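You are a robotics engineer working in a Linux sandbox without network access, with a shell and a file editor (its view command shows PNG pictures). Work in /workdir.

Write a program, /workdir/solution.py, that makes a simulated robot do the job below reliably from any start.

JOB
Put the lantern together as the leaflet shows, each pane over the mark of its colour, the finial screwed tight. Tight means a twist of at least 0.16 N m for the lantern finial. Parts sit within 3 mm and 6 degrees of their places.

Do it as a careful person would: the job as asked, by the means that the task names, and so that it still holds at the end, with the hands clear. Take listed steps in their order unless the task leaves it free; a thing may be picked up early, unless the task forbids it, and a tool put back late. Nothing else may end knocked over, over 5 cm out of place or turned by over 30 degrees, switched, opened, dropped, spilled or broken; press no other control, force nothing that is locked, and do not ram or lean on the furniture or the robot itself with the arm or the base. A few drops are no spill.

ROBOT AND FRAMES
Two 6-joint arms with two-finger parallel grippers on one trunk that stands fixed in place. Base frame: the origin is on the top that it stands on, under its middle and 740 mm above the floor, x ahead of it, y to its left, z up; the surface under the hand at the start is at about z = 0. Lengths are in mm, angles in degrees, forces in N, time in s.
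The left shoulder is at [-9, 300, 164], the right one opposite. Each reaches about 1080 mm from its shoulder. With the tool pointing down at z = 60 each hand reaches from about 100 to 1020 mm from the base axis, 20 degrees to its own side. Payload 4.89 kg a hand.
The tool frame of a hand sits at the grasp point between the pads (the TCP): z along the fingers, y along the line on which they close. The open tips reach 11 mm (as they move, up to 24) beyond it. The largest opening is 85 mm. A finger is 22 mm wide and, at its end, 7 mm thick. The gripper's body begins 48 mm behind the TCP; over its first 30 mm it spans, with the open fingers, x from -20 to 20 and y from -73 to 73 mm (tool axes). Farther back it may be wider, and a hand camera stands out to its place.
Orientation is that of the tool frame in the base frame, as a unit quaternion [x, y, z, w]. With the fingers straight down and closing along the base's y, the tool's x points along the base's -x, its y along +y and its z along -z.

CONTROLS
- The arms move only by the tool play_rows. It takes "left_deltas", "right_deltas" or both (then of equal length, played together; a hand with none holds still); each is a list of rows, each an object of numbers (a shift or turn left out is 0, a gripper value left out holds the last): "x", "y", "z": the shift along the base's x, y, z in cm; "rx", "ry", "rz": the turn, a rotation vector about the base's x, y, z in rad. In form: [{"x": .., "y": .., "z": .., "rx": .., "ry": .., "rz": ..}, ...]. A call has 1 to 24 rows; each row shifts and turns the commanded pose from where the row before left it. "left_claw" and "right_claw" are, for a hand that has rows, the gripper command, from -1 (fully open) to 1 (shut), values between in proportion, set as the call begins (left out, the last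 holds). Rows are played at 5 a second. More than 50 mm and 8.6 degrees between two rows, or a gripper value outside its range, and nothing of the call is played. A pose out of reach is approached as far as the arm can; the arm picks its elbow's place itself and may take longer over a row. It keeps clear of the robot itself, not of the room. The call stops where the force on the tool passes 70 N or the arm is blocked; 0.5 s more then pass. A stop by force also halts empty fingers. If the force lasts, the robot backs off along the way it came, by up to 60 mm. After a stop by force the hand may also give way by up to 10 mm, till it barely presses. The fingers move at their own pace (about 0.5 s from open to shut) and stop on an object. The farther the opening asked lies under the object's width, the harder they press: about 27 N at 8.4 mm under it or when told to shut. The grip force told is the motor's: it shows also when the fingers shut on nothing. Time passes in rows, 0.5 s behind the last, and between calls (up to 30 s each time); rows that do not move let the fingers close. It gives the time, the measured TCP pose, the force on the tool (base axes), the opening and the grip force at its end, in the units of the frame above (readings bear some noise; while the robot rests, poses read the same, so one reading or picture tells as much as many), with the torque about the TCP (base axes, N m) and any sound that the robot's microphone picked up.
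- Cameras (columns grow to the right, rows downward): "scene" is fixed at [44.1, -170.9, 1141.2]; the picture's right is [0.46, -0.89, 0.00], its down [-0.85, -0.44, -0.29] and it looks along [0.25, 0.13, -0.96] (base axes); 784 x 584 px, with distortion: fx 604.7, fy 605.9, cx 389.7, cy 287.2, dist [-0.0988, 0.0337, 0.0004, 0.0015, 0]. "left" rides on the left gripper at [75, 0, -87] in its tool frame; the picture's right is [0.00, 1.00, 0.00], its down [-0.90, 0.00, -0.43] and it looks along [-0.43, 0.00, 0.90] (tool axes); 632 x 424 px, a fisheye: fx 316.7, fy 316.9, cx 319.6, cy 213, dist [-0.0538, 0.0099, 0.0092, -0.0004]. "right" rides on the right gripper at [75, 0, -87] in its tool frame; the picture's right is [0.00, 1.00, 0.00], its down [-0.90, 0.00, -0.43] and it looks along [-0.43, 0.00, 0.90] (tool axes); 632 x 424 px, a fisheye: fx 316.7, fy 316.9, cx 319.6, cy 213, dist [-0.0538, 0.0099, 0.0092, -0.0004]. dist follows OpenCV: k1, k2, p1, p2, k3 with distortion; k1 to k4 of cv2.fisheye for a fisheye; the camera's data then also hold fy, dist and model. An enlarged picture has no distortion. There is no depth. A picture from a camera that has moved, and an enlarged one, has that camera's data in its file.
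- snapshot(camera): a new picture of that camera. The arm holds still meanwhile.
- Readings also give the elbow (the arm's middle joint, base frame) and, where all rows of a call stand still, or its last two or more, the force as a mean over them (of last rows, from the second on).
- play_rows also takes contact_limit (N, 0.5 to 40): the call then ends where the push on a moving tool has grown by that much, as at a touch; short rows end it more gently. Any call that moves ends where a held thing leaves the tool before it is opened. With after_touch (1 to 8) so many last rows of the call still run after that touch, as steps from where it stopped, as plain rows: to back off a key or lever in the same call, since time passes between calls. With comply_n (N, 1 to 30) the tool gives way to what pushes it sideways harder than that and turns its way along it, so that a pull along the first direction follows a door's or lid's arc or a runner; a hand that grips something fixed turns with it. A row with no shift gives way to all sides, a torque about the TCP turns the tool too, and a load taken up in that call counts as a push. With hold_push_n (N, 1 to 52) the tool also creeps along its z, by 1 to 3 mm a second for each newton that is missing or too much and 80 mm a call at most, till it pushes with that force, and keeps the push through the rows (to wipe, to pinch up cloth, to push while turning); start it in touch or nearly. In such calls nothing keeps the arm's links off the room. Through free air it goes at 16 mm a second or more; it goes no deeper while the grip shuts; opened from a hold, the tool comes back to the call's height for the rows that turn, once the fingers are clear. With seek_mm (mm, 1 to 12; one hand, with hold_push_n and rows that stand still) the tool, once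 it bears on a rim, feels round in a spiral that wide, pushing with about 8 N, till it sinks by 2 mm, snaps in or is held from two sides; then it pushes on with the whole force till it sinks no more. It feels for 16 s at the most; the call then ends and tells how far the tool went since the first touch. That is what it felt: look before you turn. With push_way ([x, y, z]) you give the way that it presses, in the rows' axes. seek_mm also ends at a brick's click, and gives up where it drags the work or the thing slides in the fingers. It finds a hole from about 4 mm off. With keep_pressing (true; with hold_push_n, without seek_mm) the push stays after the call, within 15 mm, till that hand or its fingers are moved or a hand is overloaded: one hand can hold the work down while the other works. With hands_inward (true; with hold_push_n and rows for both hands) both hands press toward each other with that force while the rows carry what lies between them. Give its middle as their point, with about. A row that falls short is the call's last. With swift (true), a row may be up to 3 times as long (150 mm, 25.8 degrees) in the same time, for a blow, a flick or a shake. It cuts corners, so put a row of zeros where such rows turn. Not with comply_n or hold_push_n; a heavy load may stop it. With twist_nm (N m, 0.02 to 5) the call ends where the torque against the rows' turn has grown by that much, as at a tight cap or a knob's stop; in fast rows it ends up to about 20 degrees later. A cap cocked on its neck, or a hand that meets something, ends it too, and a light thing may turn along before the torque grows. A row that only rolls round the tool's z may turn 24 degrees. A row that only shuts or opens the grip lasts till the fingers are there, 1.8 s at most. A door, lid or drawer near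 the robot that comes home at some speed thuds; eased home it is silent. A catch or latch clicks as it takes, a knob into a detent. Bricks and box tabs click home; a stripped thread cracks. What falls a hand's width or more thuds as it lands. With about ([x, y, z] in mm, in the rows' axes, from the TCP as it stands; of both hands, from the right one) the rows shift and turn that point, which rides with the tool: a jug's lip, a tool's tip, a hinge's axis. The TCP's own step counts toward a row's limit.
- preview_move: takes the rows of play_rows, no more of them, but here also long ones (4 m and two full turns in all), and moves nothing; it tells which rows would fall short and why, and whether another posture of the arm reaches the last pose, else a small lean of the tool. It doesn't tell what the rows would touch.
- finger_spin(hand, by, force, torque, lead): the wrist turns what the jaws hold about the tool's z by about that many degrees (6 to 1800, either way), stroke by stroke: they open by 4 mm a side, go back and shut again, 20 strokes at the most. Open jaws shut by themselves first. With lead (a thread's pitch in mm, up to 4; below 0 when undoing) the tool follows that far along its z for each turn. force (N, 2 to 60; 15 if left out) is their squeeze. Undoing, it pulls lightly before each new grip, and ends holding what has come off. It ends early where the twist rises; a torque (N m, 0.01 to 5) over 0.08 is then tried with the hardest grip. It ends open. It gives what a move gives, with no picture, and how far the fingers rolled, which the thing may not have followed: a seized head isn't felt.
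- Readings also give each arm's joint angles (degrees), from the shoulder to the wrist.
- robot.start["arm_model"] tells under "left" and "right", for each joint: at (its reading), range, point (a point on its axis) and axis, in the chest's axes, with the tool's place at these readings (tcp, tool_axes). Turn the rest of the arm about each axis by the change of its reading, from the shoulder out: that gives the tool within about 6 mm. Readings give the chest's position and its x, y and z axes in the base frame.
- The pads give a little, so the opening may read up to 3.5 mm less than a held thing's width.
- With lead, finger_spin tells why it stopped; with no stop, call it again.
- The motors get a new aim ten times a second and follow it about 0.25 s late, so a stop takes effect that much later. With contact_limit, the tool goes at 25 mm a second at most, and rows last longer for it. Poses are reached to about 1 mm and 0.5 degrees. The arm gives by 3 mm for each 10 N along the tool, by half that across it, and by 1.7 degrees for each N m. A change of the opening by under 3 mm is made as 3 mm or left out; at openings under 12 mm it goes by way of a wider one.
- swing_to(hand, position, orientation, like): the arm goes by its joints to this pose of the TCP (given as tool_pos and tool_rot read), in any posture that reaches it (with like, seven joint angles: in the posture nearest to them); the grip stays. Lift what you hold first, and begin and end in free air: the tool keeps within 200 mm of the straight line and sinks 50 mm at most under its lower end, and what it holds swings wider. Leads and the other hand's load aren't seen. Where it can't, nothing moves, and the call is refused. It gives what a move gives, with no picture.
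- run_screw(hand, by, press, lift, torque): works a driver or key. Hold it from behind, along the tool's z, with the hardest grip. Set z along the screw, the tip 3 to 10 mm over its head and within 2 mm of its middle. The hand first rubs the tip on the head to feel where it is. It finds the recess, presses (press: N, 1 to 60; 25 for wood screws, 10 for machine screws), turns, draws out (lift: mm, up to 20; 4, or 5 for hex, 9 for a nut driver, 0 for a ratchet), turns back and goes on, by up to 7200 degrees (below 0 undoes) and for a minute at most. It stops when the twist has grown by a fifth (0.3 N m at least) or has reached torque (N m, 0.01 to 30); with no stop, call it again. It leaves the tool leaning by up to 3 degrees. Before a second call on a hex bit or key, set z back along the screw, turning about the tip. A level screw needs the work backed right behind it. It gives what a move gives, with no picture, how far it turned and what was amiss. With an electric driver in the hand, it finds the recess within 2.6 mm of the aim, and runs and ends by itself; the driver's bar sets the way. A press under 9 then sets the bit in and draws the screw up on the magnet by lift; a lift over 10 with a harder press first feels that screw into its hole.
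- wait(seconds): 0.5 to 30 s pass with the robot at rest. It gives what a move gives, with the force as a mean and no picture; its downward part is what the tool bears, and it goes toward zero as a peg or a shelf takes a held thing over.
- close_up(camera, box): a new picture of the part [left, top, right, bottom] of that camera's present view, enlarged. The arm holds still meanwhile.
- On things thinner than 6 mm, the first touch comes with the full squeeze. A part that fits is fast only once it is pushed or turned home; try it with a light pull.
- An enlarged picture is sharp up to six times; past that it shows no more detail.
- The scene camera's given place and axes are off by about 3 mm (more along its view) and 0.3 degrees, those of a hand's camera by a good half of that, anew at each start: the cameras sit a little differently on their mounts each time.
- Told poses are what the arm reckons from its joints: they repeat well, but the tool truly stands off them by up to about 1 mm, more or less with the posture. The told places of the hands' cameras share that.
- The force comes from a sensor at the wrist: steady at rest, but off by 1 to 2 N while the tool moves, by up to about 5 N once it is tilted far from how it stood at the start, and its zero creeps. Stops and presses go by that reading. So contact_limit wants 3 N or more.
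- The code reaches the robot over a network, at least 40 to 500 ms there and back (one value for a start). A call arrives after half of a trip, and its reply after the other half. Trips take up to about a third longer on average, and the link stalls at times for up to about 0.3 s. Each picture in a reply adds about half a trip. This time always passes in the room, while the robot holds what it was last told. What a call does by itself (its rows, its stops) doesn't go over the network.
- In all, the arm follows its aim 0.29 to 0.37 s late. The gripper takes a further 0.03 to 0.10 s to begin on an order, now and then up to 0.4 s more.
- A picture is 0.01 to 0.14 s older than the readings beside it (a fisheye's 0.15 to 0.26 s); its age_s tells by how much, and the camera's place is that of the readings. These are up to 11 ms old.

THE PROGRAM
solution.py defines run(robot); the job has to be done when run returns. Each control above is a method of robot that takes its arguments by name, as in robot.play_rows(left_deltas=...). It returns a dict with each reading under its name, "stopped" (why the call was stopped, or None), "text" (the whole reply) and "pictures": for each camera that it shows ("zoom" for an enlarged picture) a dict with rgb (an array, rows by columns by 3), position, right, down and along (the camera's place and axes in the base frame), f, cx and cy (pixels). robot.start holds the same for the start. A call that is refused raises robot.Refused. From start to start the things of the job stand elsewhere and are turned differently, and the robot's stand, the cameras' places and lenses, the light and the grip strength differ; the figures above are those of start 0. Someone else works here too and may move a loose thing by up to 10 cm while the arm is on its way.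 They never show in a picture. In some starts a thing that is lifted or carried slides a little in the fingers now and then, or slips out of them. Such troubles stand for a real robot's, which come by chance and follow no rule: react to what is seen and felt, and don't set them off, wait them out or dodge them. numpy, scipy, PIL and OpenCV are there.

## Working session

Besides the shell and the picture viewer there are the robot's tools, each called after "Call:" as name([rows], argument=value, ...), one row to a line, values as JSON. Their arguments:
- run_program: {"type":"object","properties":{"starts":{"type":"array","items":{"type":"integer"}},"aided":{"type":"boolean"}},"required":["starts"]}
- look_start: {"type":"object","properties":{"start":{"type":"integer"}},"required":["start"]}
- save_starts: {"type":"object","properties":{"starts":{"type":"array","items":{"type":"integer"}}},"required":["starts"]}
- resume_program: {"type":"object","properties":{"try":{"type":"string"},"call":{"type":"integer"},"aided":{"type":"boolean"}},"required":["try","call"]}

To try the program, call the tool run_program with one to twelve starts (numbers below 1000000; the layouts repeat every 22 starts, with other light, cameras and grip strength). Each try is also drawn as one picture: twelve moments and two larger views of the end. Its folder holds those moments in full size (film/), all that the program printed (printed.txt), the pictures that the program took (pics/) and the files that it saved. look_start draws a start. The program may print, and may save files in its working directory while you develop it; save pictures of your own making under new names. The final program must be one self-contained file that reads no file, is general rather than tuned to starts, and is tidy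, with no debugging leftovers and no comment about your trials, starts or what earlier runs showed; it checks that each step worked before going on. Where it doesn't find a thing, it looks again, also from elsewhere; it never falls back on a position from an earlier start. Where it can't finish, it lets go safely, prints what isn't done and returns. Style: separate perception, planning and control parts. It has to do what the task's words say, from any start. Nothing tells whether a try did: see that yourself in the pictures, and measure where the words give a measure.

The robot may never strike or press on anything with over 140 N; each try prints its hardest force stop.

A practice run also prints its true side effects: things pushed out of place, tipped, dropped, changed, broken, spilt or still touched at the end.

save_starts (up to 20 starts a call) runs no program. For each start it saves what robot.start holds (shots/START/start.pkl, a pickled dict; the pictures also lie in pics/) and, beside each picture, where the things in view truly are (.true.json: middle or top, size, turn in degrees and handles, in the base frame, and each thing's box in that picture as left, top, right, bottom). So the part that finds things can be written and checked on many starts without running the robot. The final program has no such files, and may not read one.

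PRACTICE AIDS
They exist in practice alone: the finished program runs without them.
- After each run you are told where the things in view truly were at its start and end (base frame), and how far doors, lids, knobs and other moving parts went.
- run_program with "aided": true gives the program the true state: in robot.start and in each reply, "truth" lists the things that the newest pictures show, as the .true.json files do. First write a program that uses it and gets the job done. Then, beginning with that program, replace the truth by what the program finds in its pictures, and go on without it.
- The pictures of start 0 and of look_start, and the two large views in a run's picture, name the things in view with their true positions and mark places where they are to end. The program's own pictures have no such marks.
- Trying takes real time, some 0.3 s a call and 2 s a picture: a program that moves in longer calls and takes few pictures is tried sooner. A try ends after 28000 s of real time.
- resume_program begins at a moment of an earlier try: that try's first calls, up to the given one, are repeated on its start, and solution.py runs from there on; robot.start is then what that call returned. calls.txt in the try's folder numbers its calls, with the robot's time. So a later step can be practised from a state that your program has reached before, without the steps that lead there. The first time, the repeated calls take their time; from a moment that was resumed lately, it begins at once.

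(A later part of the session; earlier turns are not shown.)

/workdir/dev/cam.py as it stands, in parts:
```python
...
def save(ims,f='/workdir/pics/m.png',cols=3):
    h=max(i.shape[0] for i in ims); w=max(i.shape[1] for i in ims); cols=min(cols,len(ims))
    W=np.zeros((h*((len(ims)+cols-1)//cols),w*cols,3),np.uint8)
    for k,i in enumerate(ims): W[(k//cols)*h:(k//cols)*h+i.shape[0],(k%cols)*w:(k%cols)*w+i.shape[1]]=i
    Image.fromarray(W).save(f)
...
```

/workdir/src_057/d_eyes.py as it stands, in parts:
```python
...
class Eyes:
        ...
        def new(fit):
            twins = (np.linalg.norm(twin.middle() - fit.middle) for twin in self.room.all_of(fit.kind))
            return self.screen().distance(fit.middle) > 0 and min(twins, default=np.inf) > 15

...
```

View /workdir/dev/o3.png

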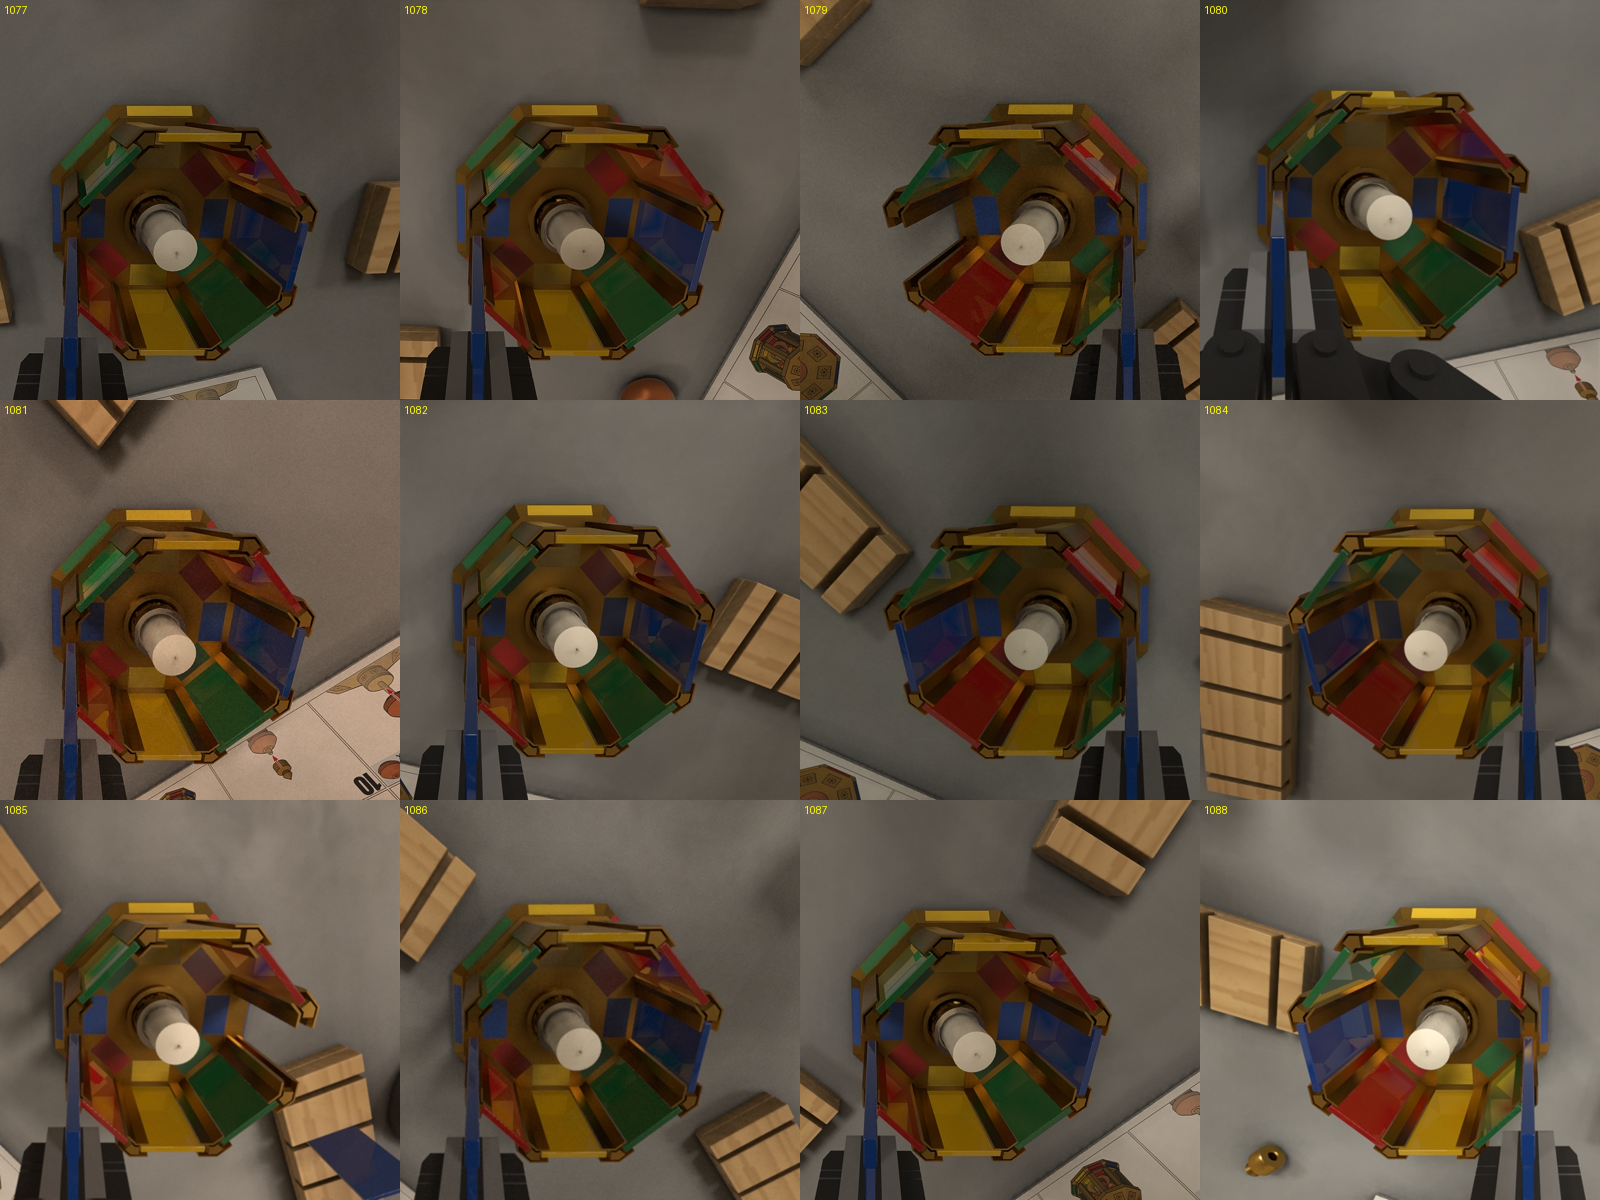

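View /workdir/dev/o2.png

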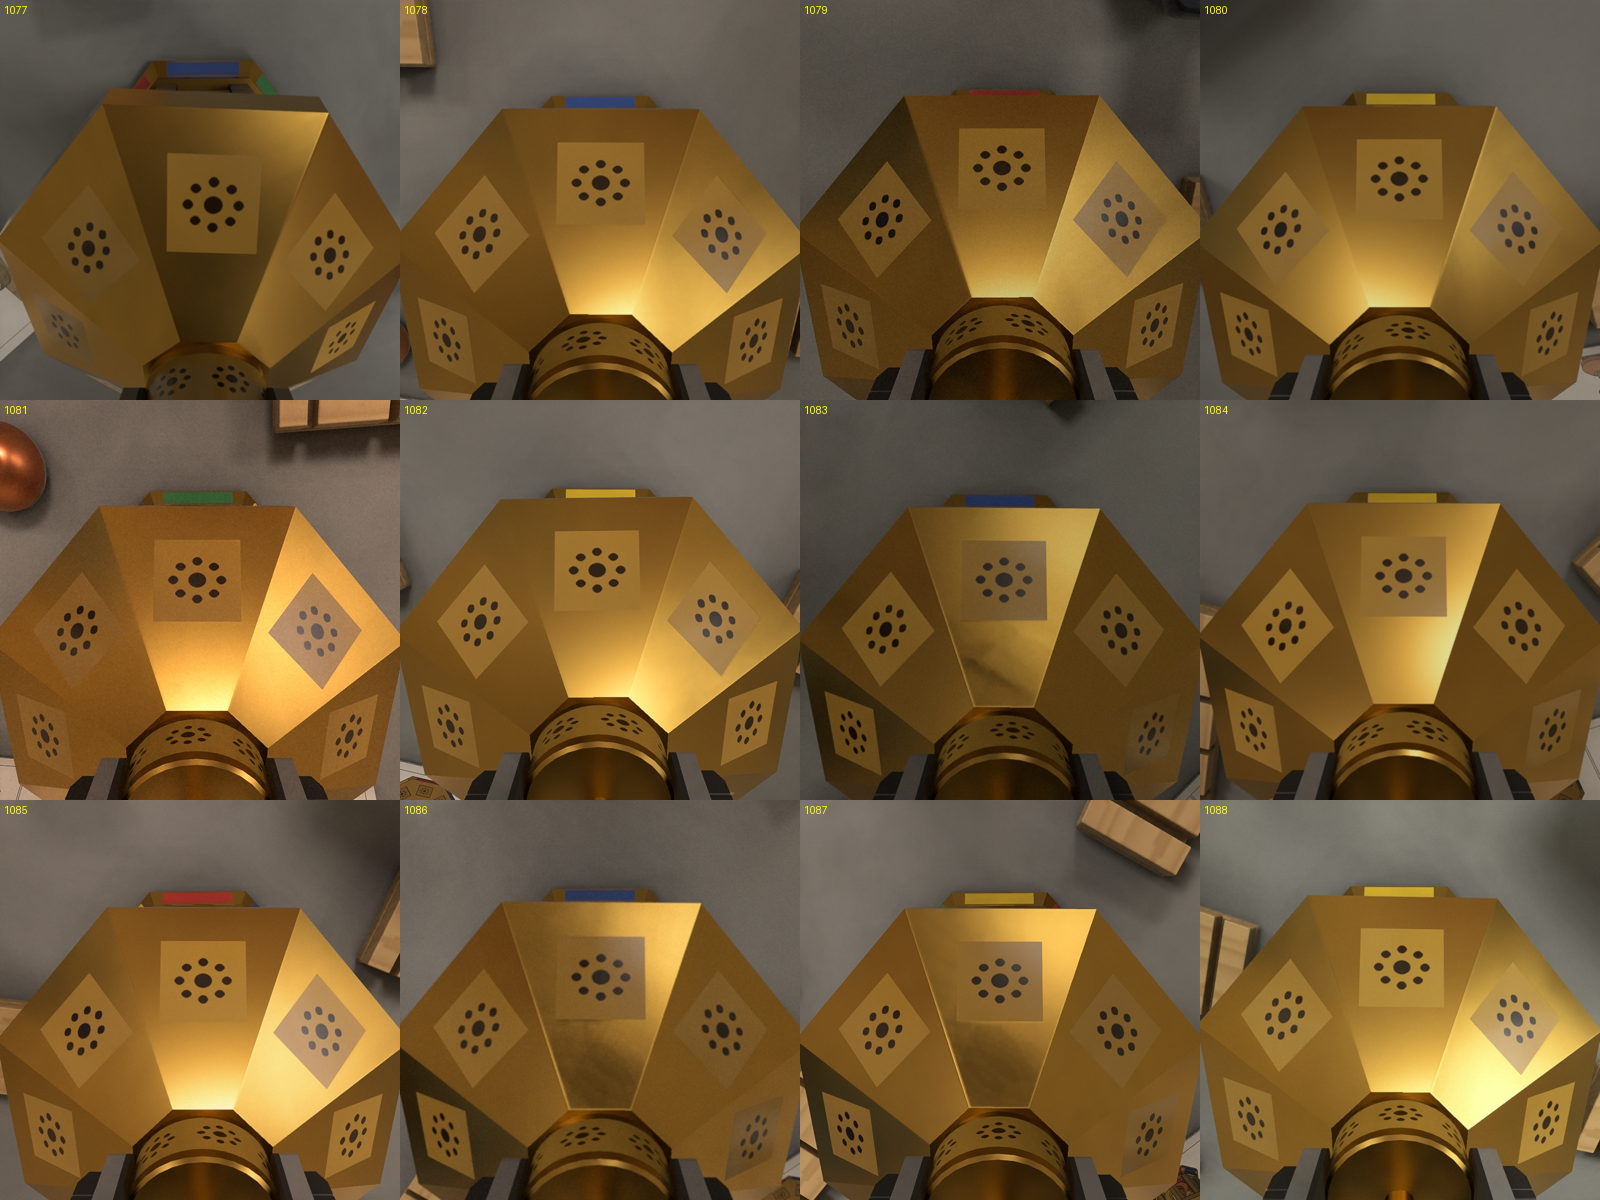

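```bash
cd /workdir && cat > dev/t53.py <<'E'
from PIL import Image, ImageDraw
import glob
last={('057',1069):317,('058',1080):318,('058',1082):491,('058',1084):320,('058',1088):337}
W=Image.new('RGB',(4*380,5*380))
for r,((run,s),n) in enumerate(last.items()):
    fs=sorted(glob.glob(f'/workdir/runs/{run}_start{s}/pics/*_zoom.png'),key=lambda f:int(f.split('/')[-1].split('_')[0]))
    fs=[f for f in fs if int(f.split('/')[-1].split('_')[0])>n]
    print(s,[f.split('/')[-1] for f in fs[:8]])
    for c,f in enumerate([fs[0],fs[1],fs[4],fs[5]]):
        im=Image.open(f).convert('RGB').resize((380,380)); ImageDraw.Draw(im).text((4,4),f'{s} {f.split("/")[-1]}',fill=(255,255,0)); W.paste(im,(c*380,r*380))
W.save('/workdir/dev/o.png')
E
python dev/t53.py; grep -c "Stopped" runs/05[78]_start*/printed.txt | grep -v ":0"; grep -c "slipped" runs/05[78]_start*/printed.txt | grep -v ":0"
```

```text
1069 ['328_zoom.png', '332_zoom.png', '340_zoom.png', '342_zoom.png', '344_zoom.png', '352_zoom.png', '354_zoom.png', '362_zoom.png']
1080 ['330_zoom.png', '335_zoom.png', '345_zoom.png', '347_zoom.png', '349_zoom.png', '356_zoom.png', '359_zoom.png', '368_zoom.png']
1082 ['502_zoom.png', '505_zoom.png', '514_zoom.png', '517_zoom.png', '519_zoom.png', '526_zoom.png', '529_zoom.png', '537_zoom.png']
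1084 ['331_zoom.png', '334_zoom.png', '342_zoom.png', '344_zoom.png', '346_zoom.png', '354_zoom.png', '357_zoom.png', '365_zoom.png']
1088 ['349_zoom.png', '354_zoom.png', '362_zoom.png', '365_zoom.png', '367_zoom.png', '374_zoom.png', '378_zoom.png', '386_zoom.png']
runs/057_start1068/printed.txt:1
runs/057_start1072/printed.txt:1
runs/058_start1077/printed.txt:1
runs/058_start1078/printed.txt:3
runs/058_start1082/printed.txt:3
runs/058_start1084/printed.txt:2
runs/058_start1085/printed.txt:1
runs/058_start1087/printed.txt:1
```

View /workdir/dev/o.png

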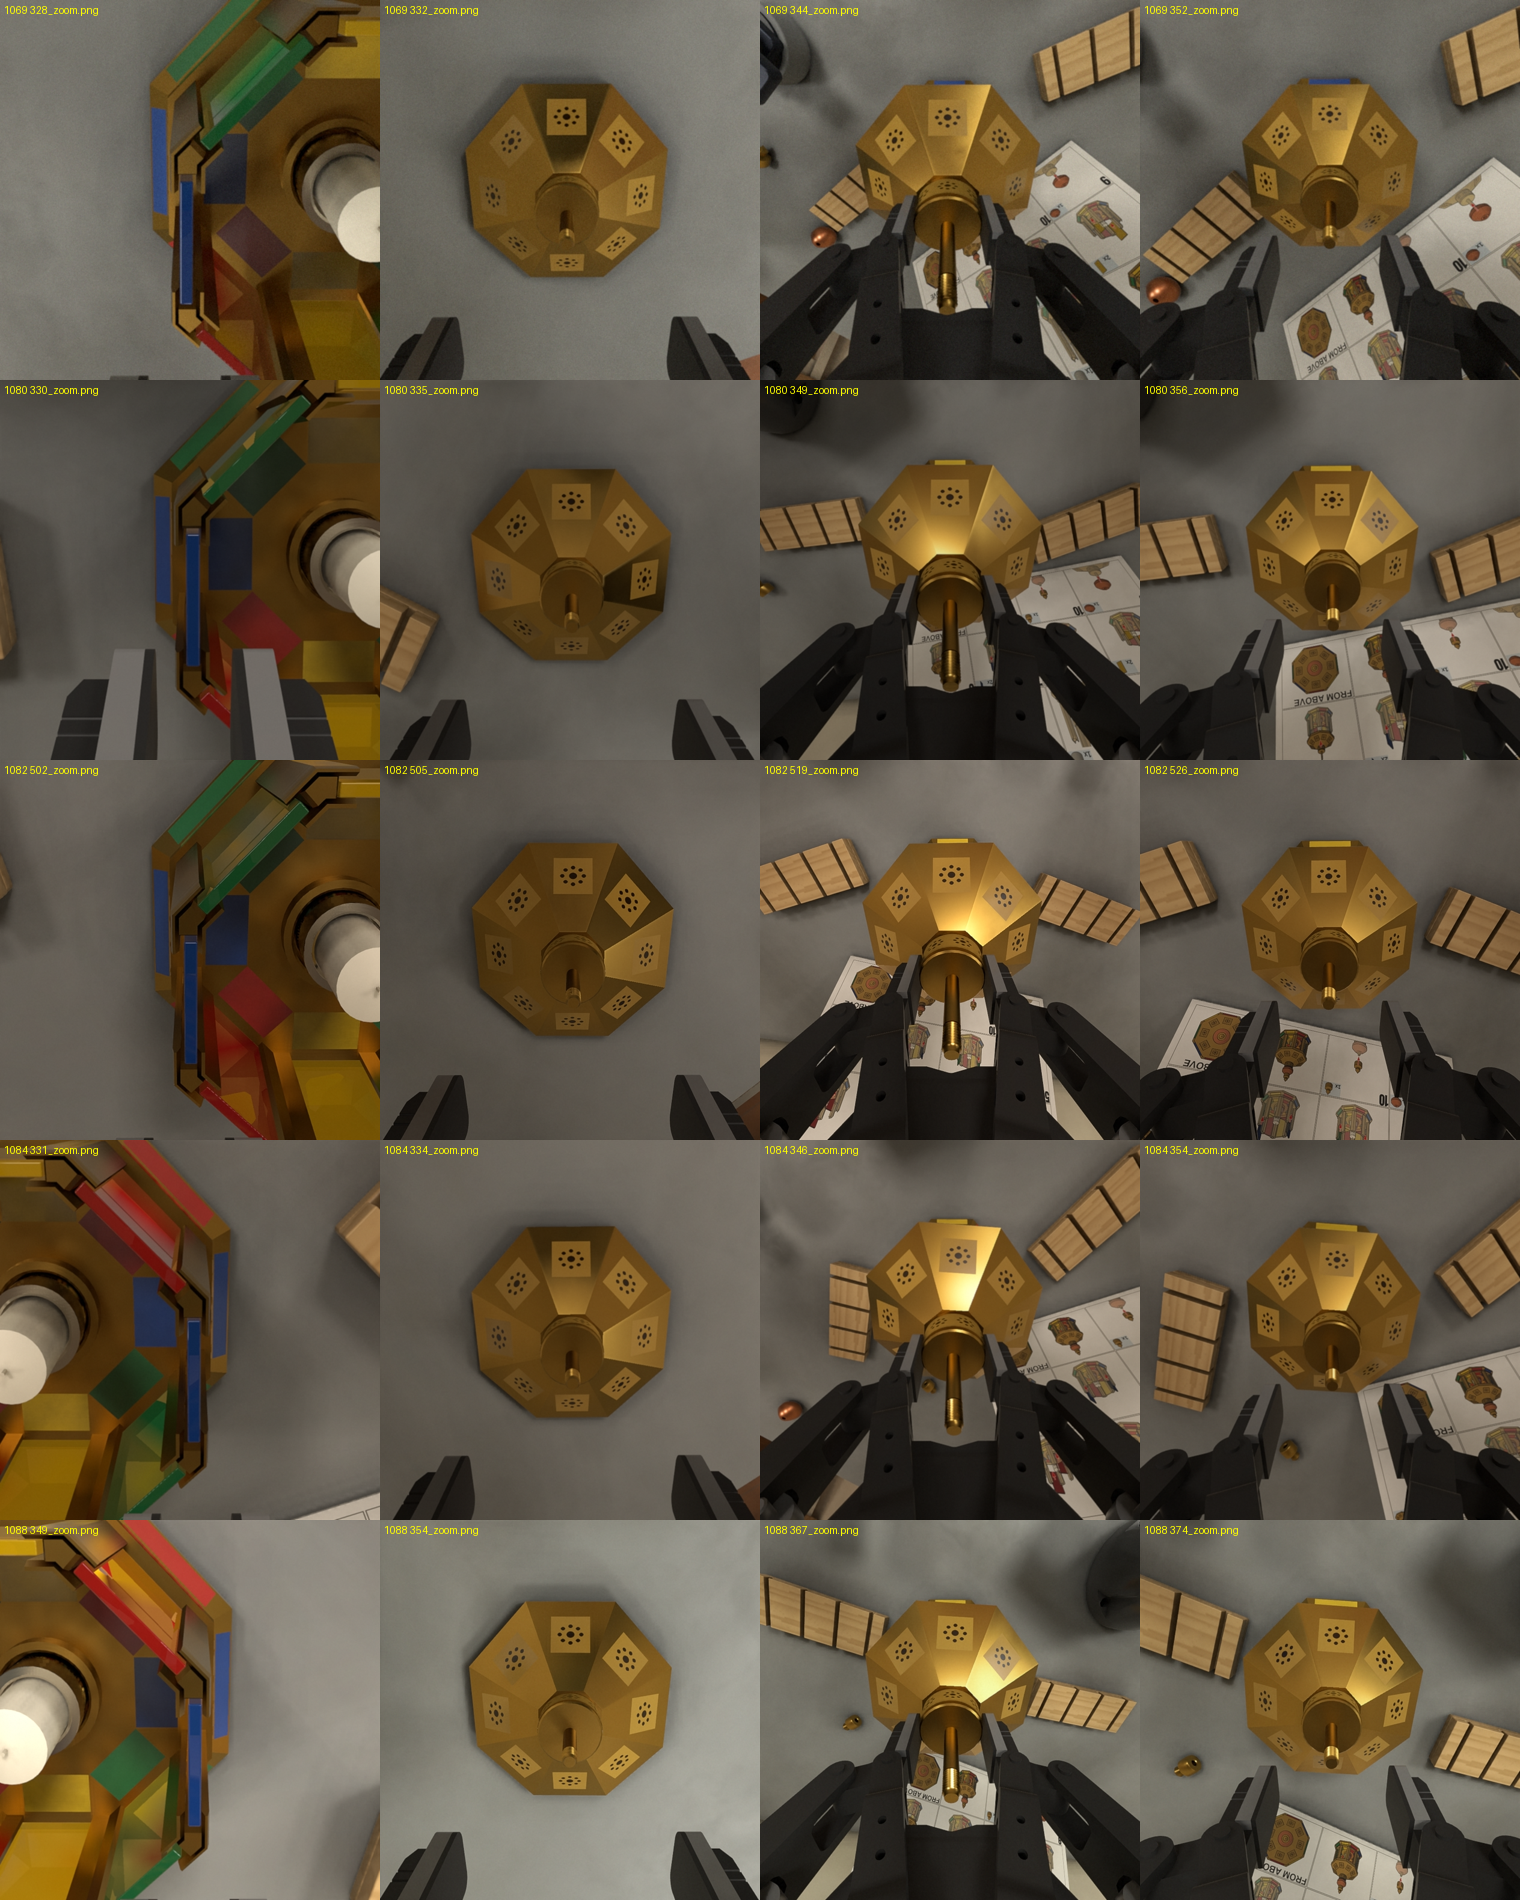

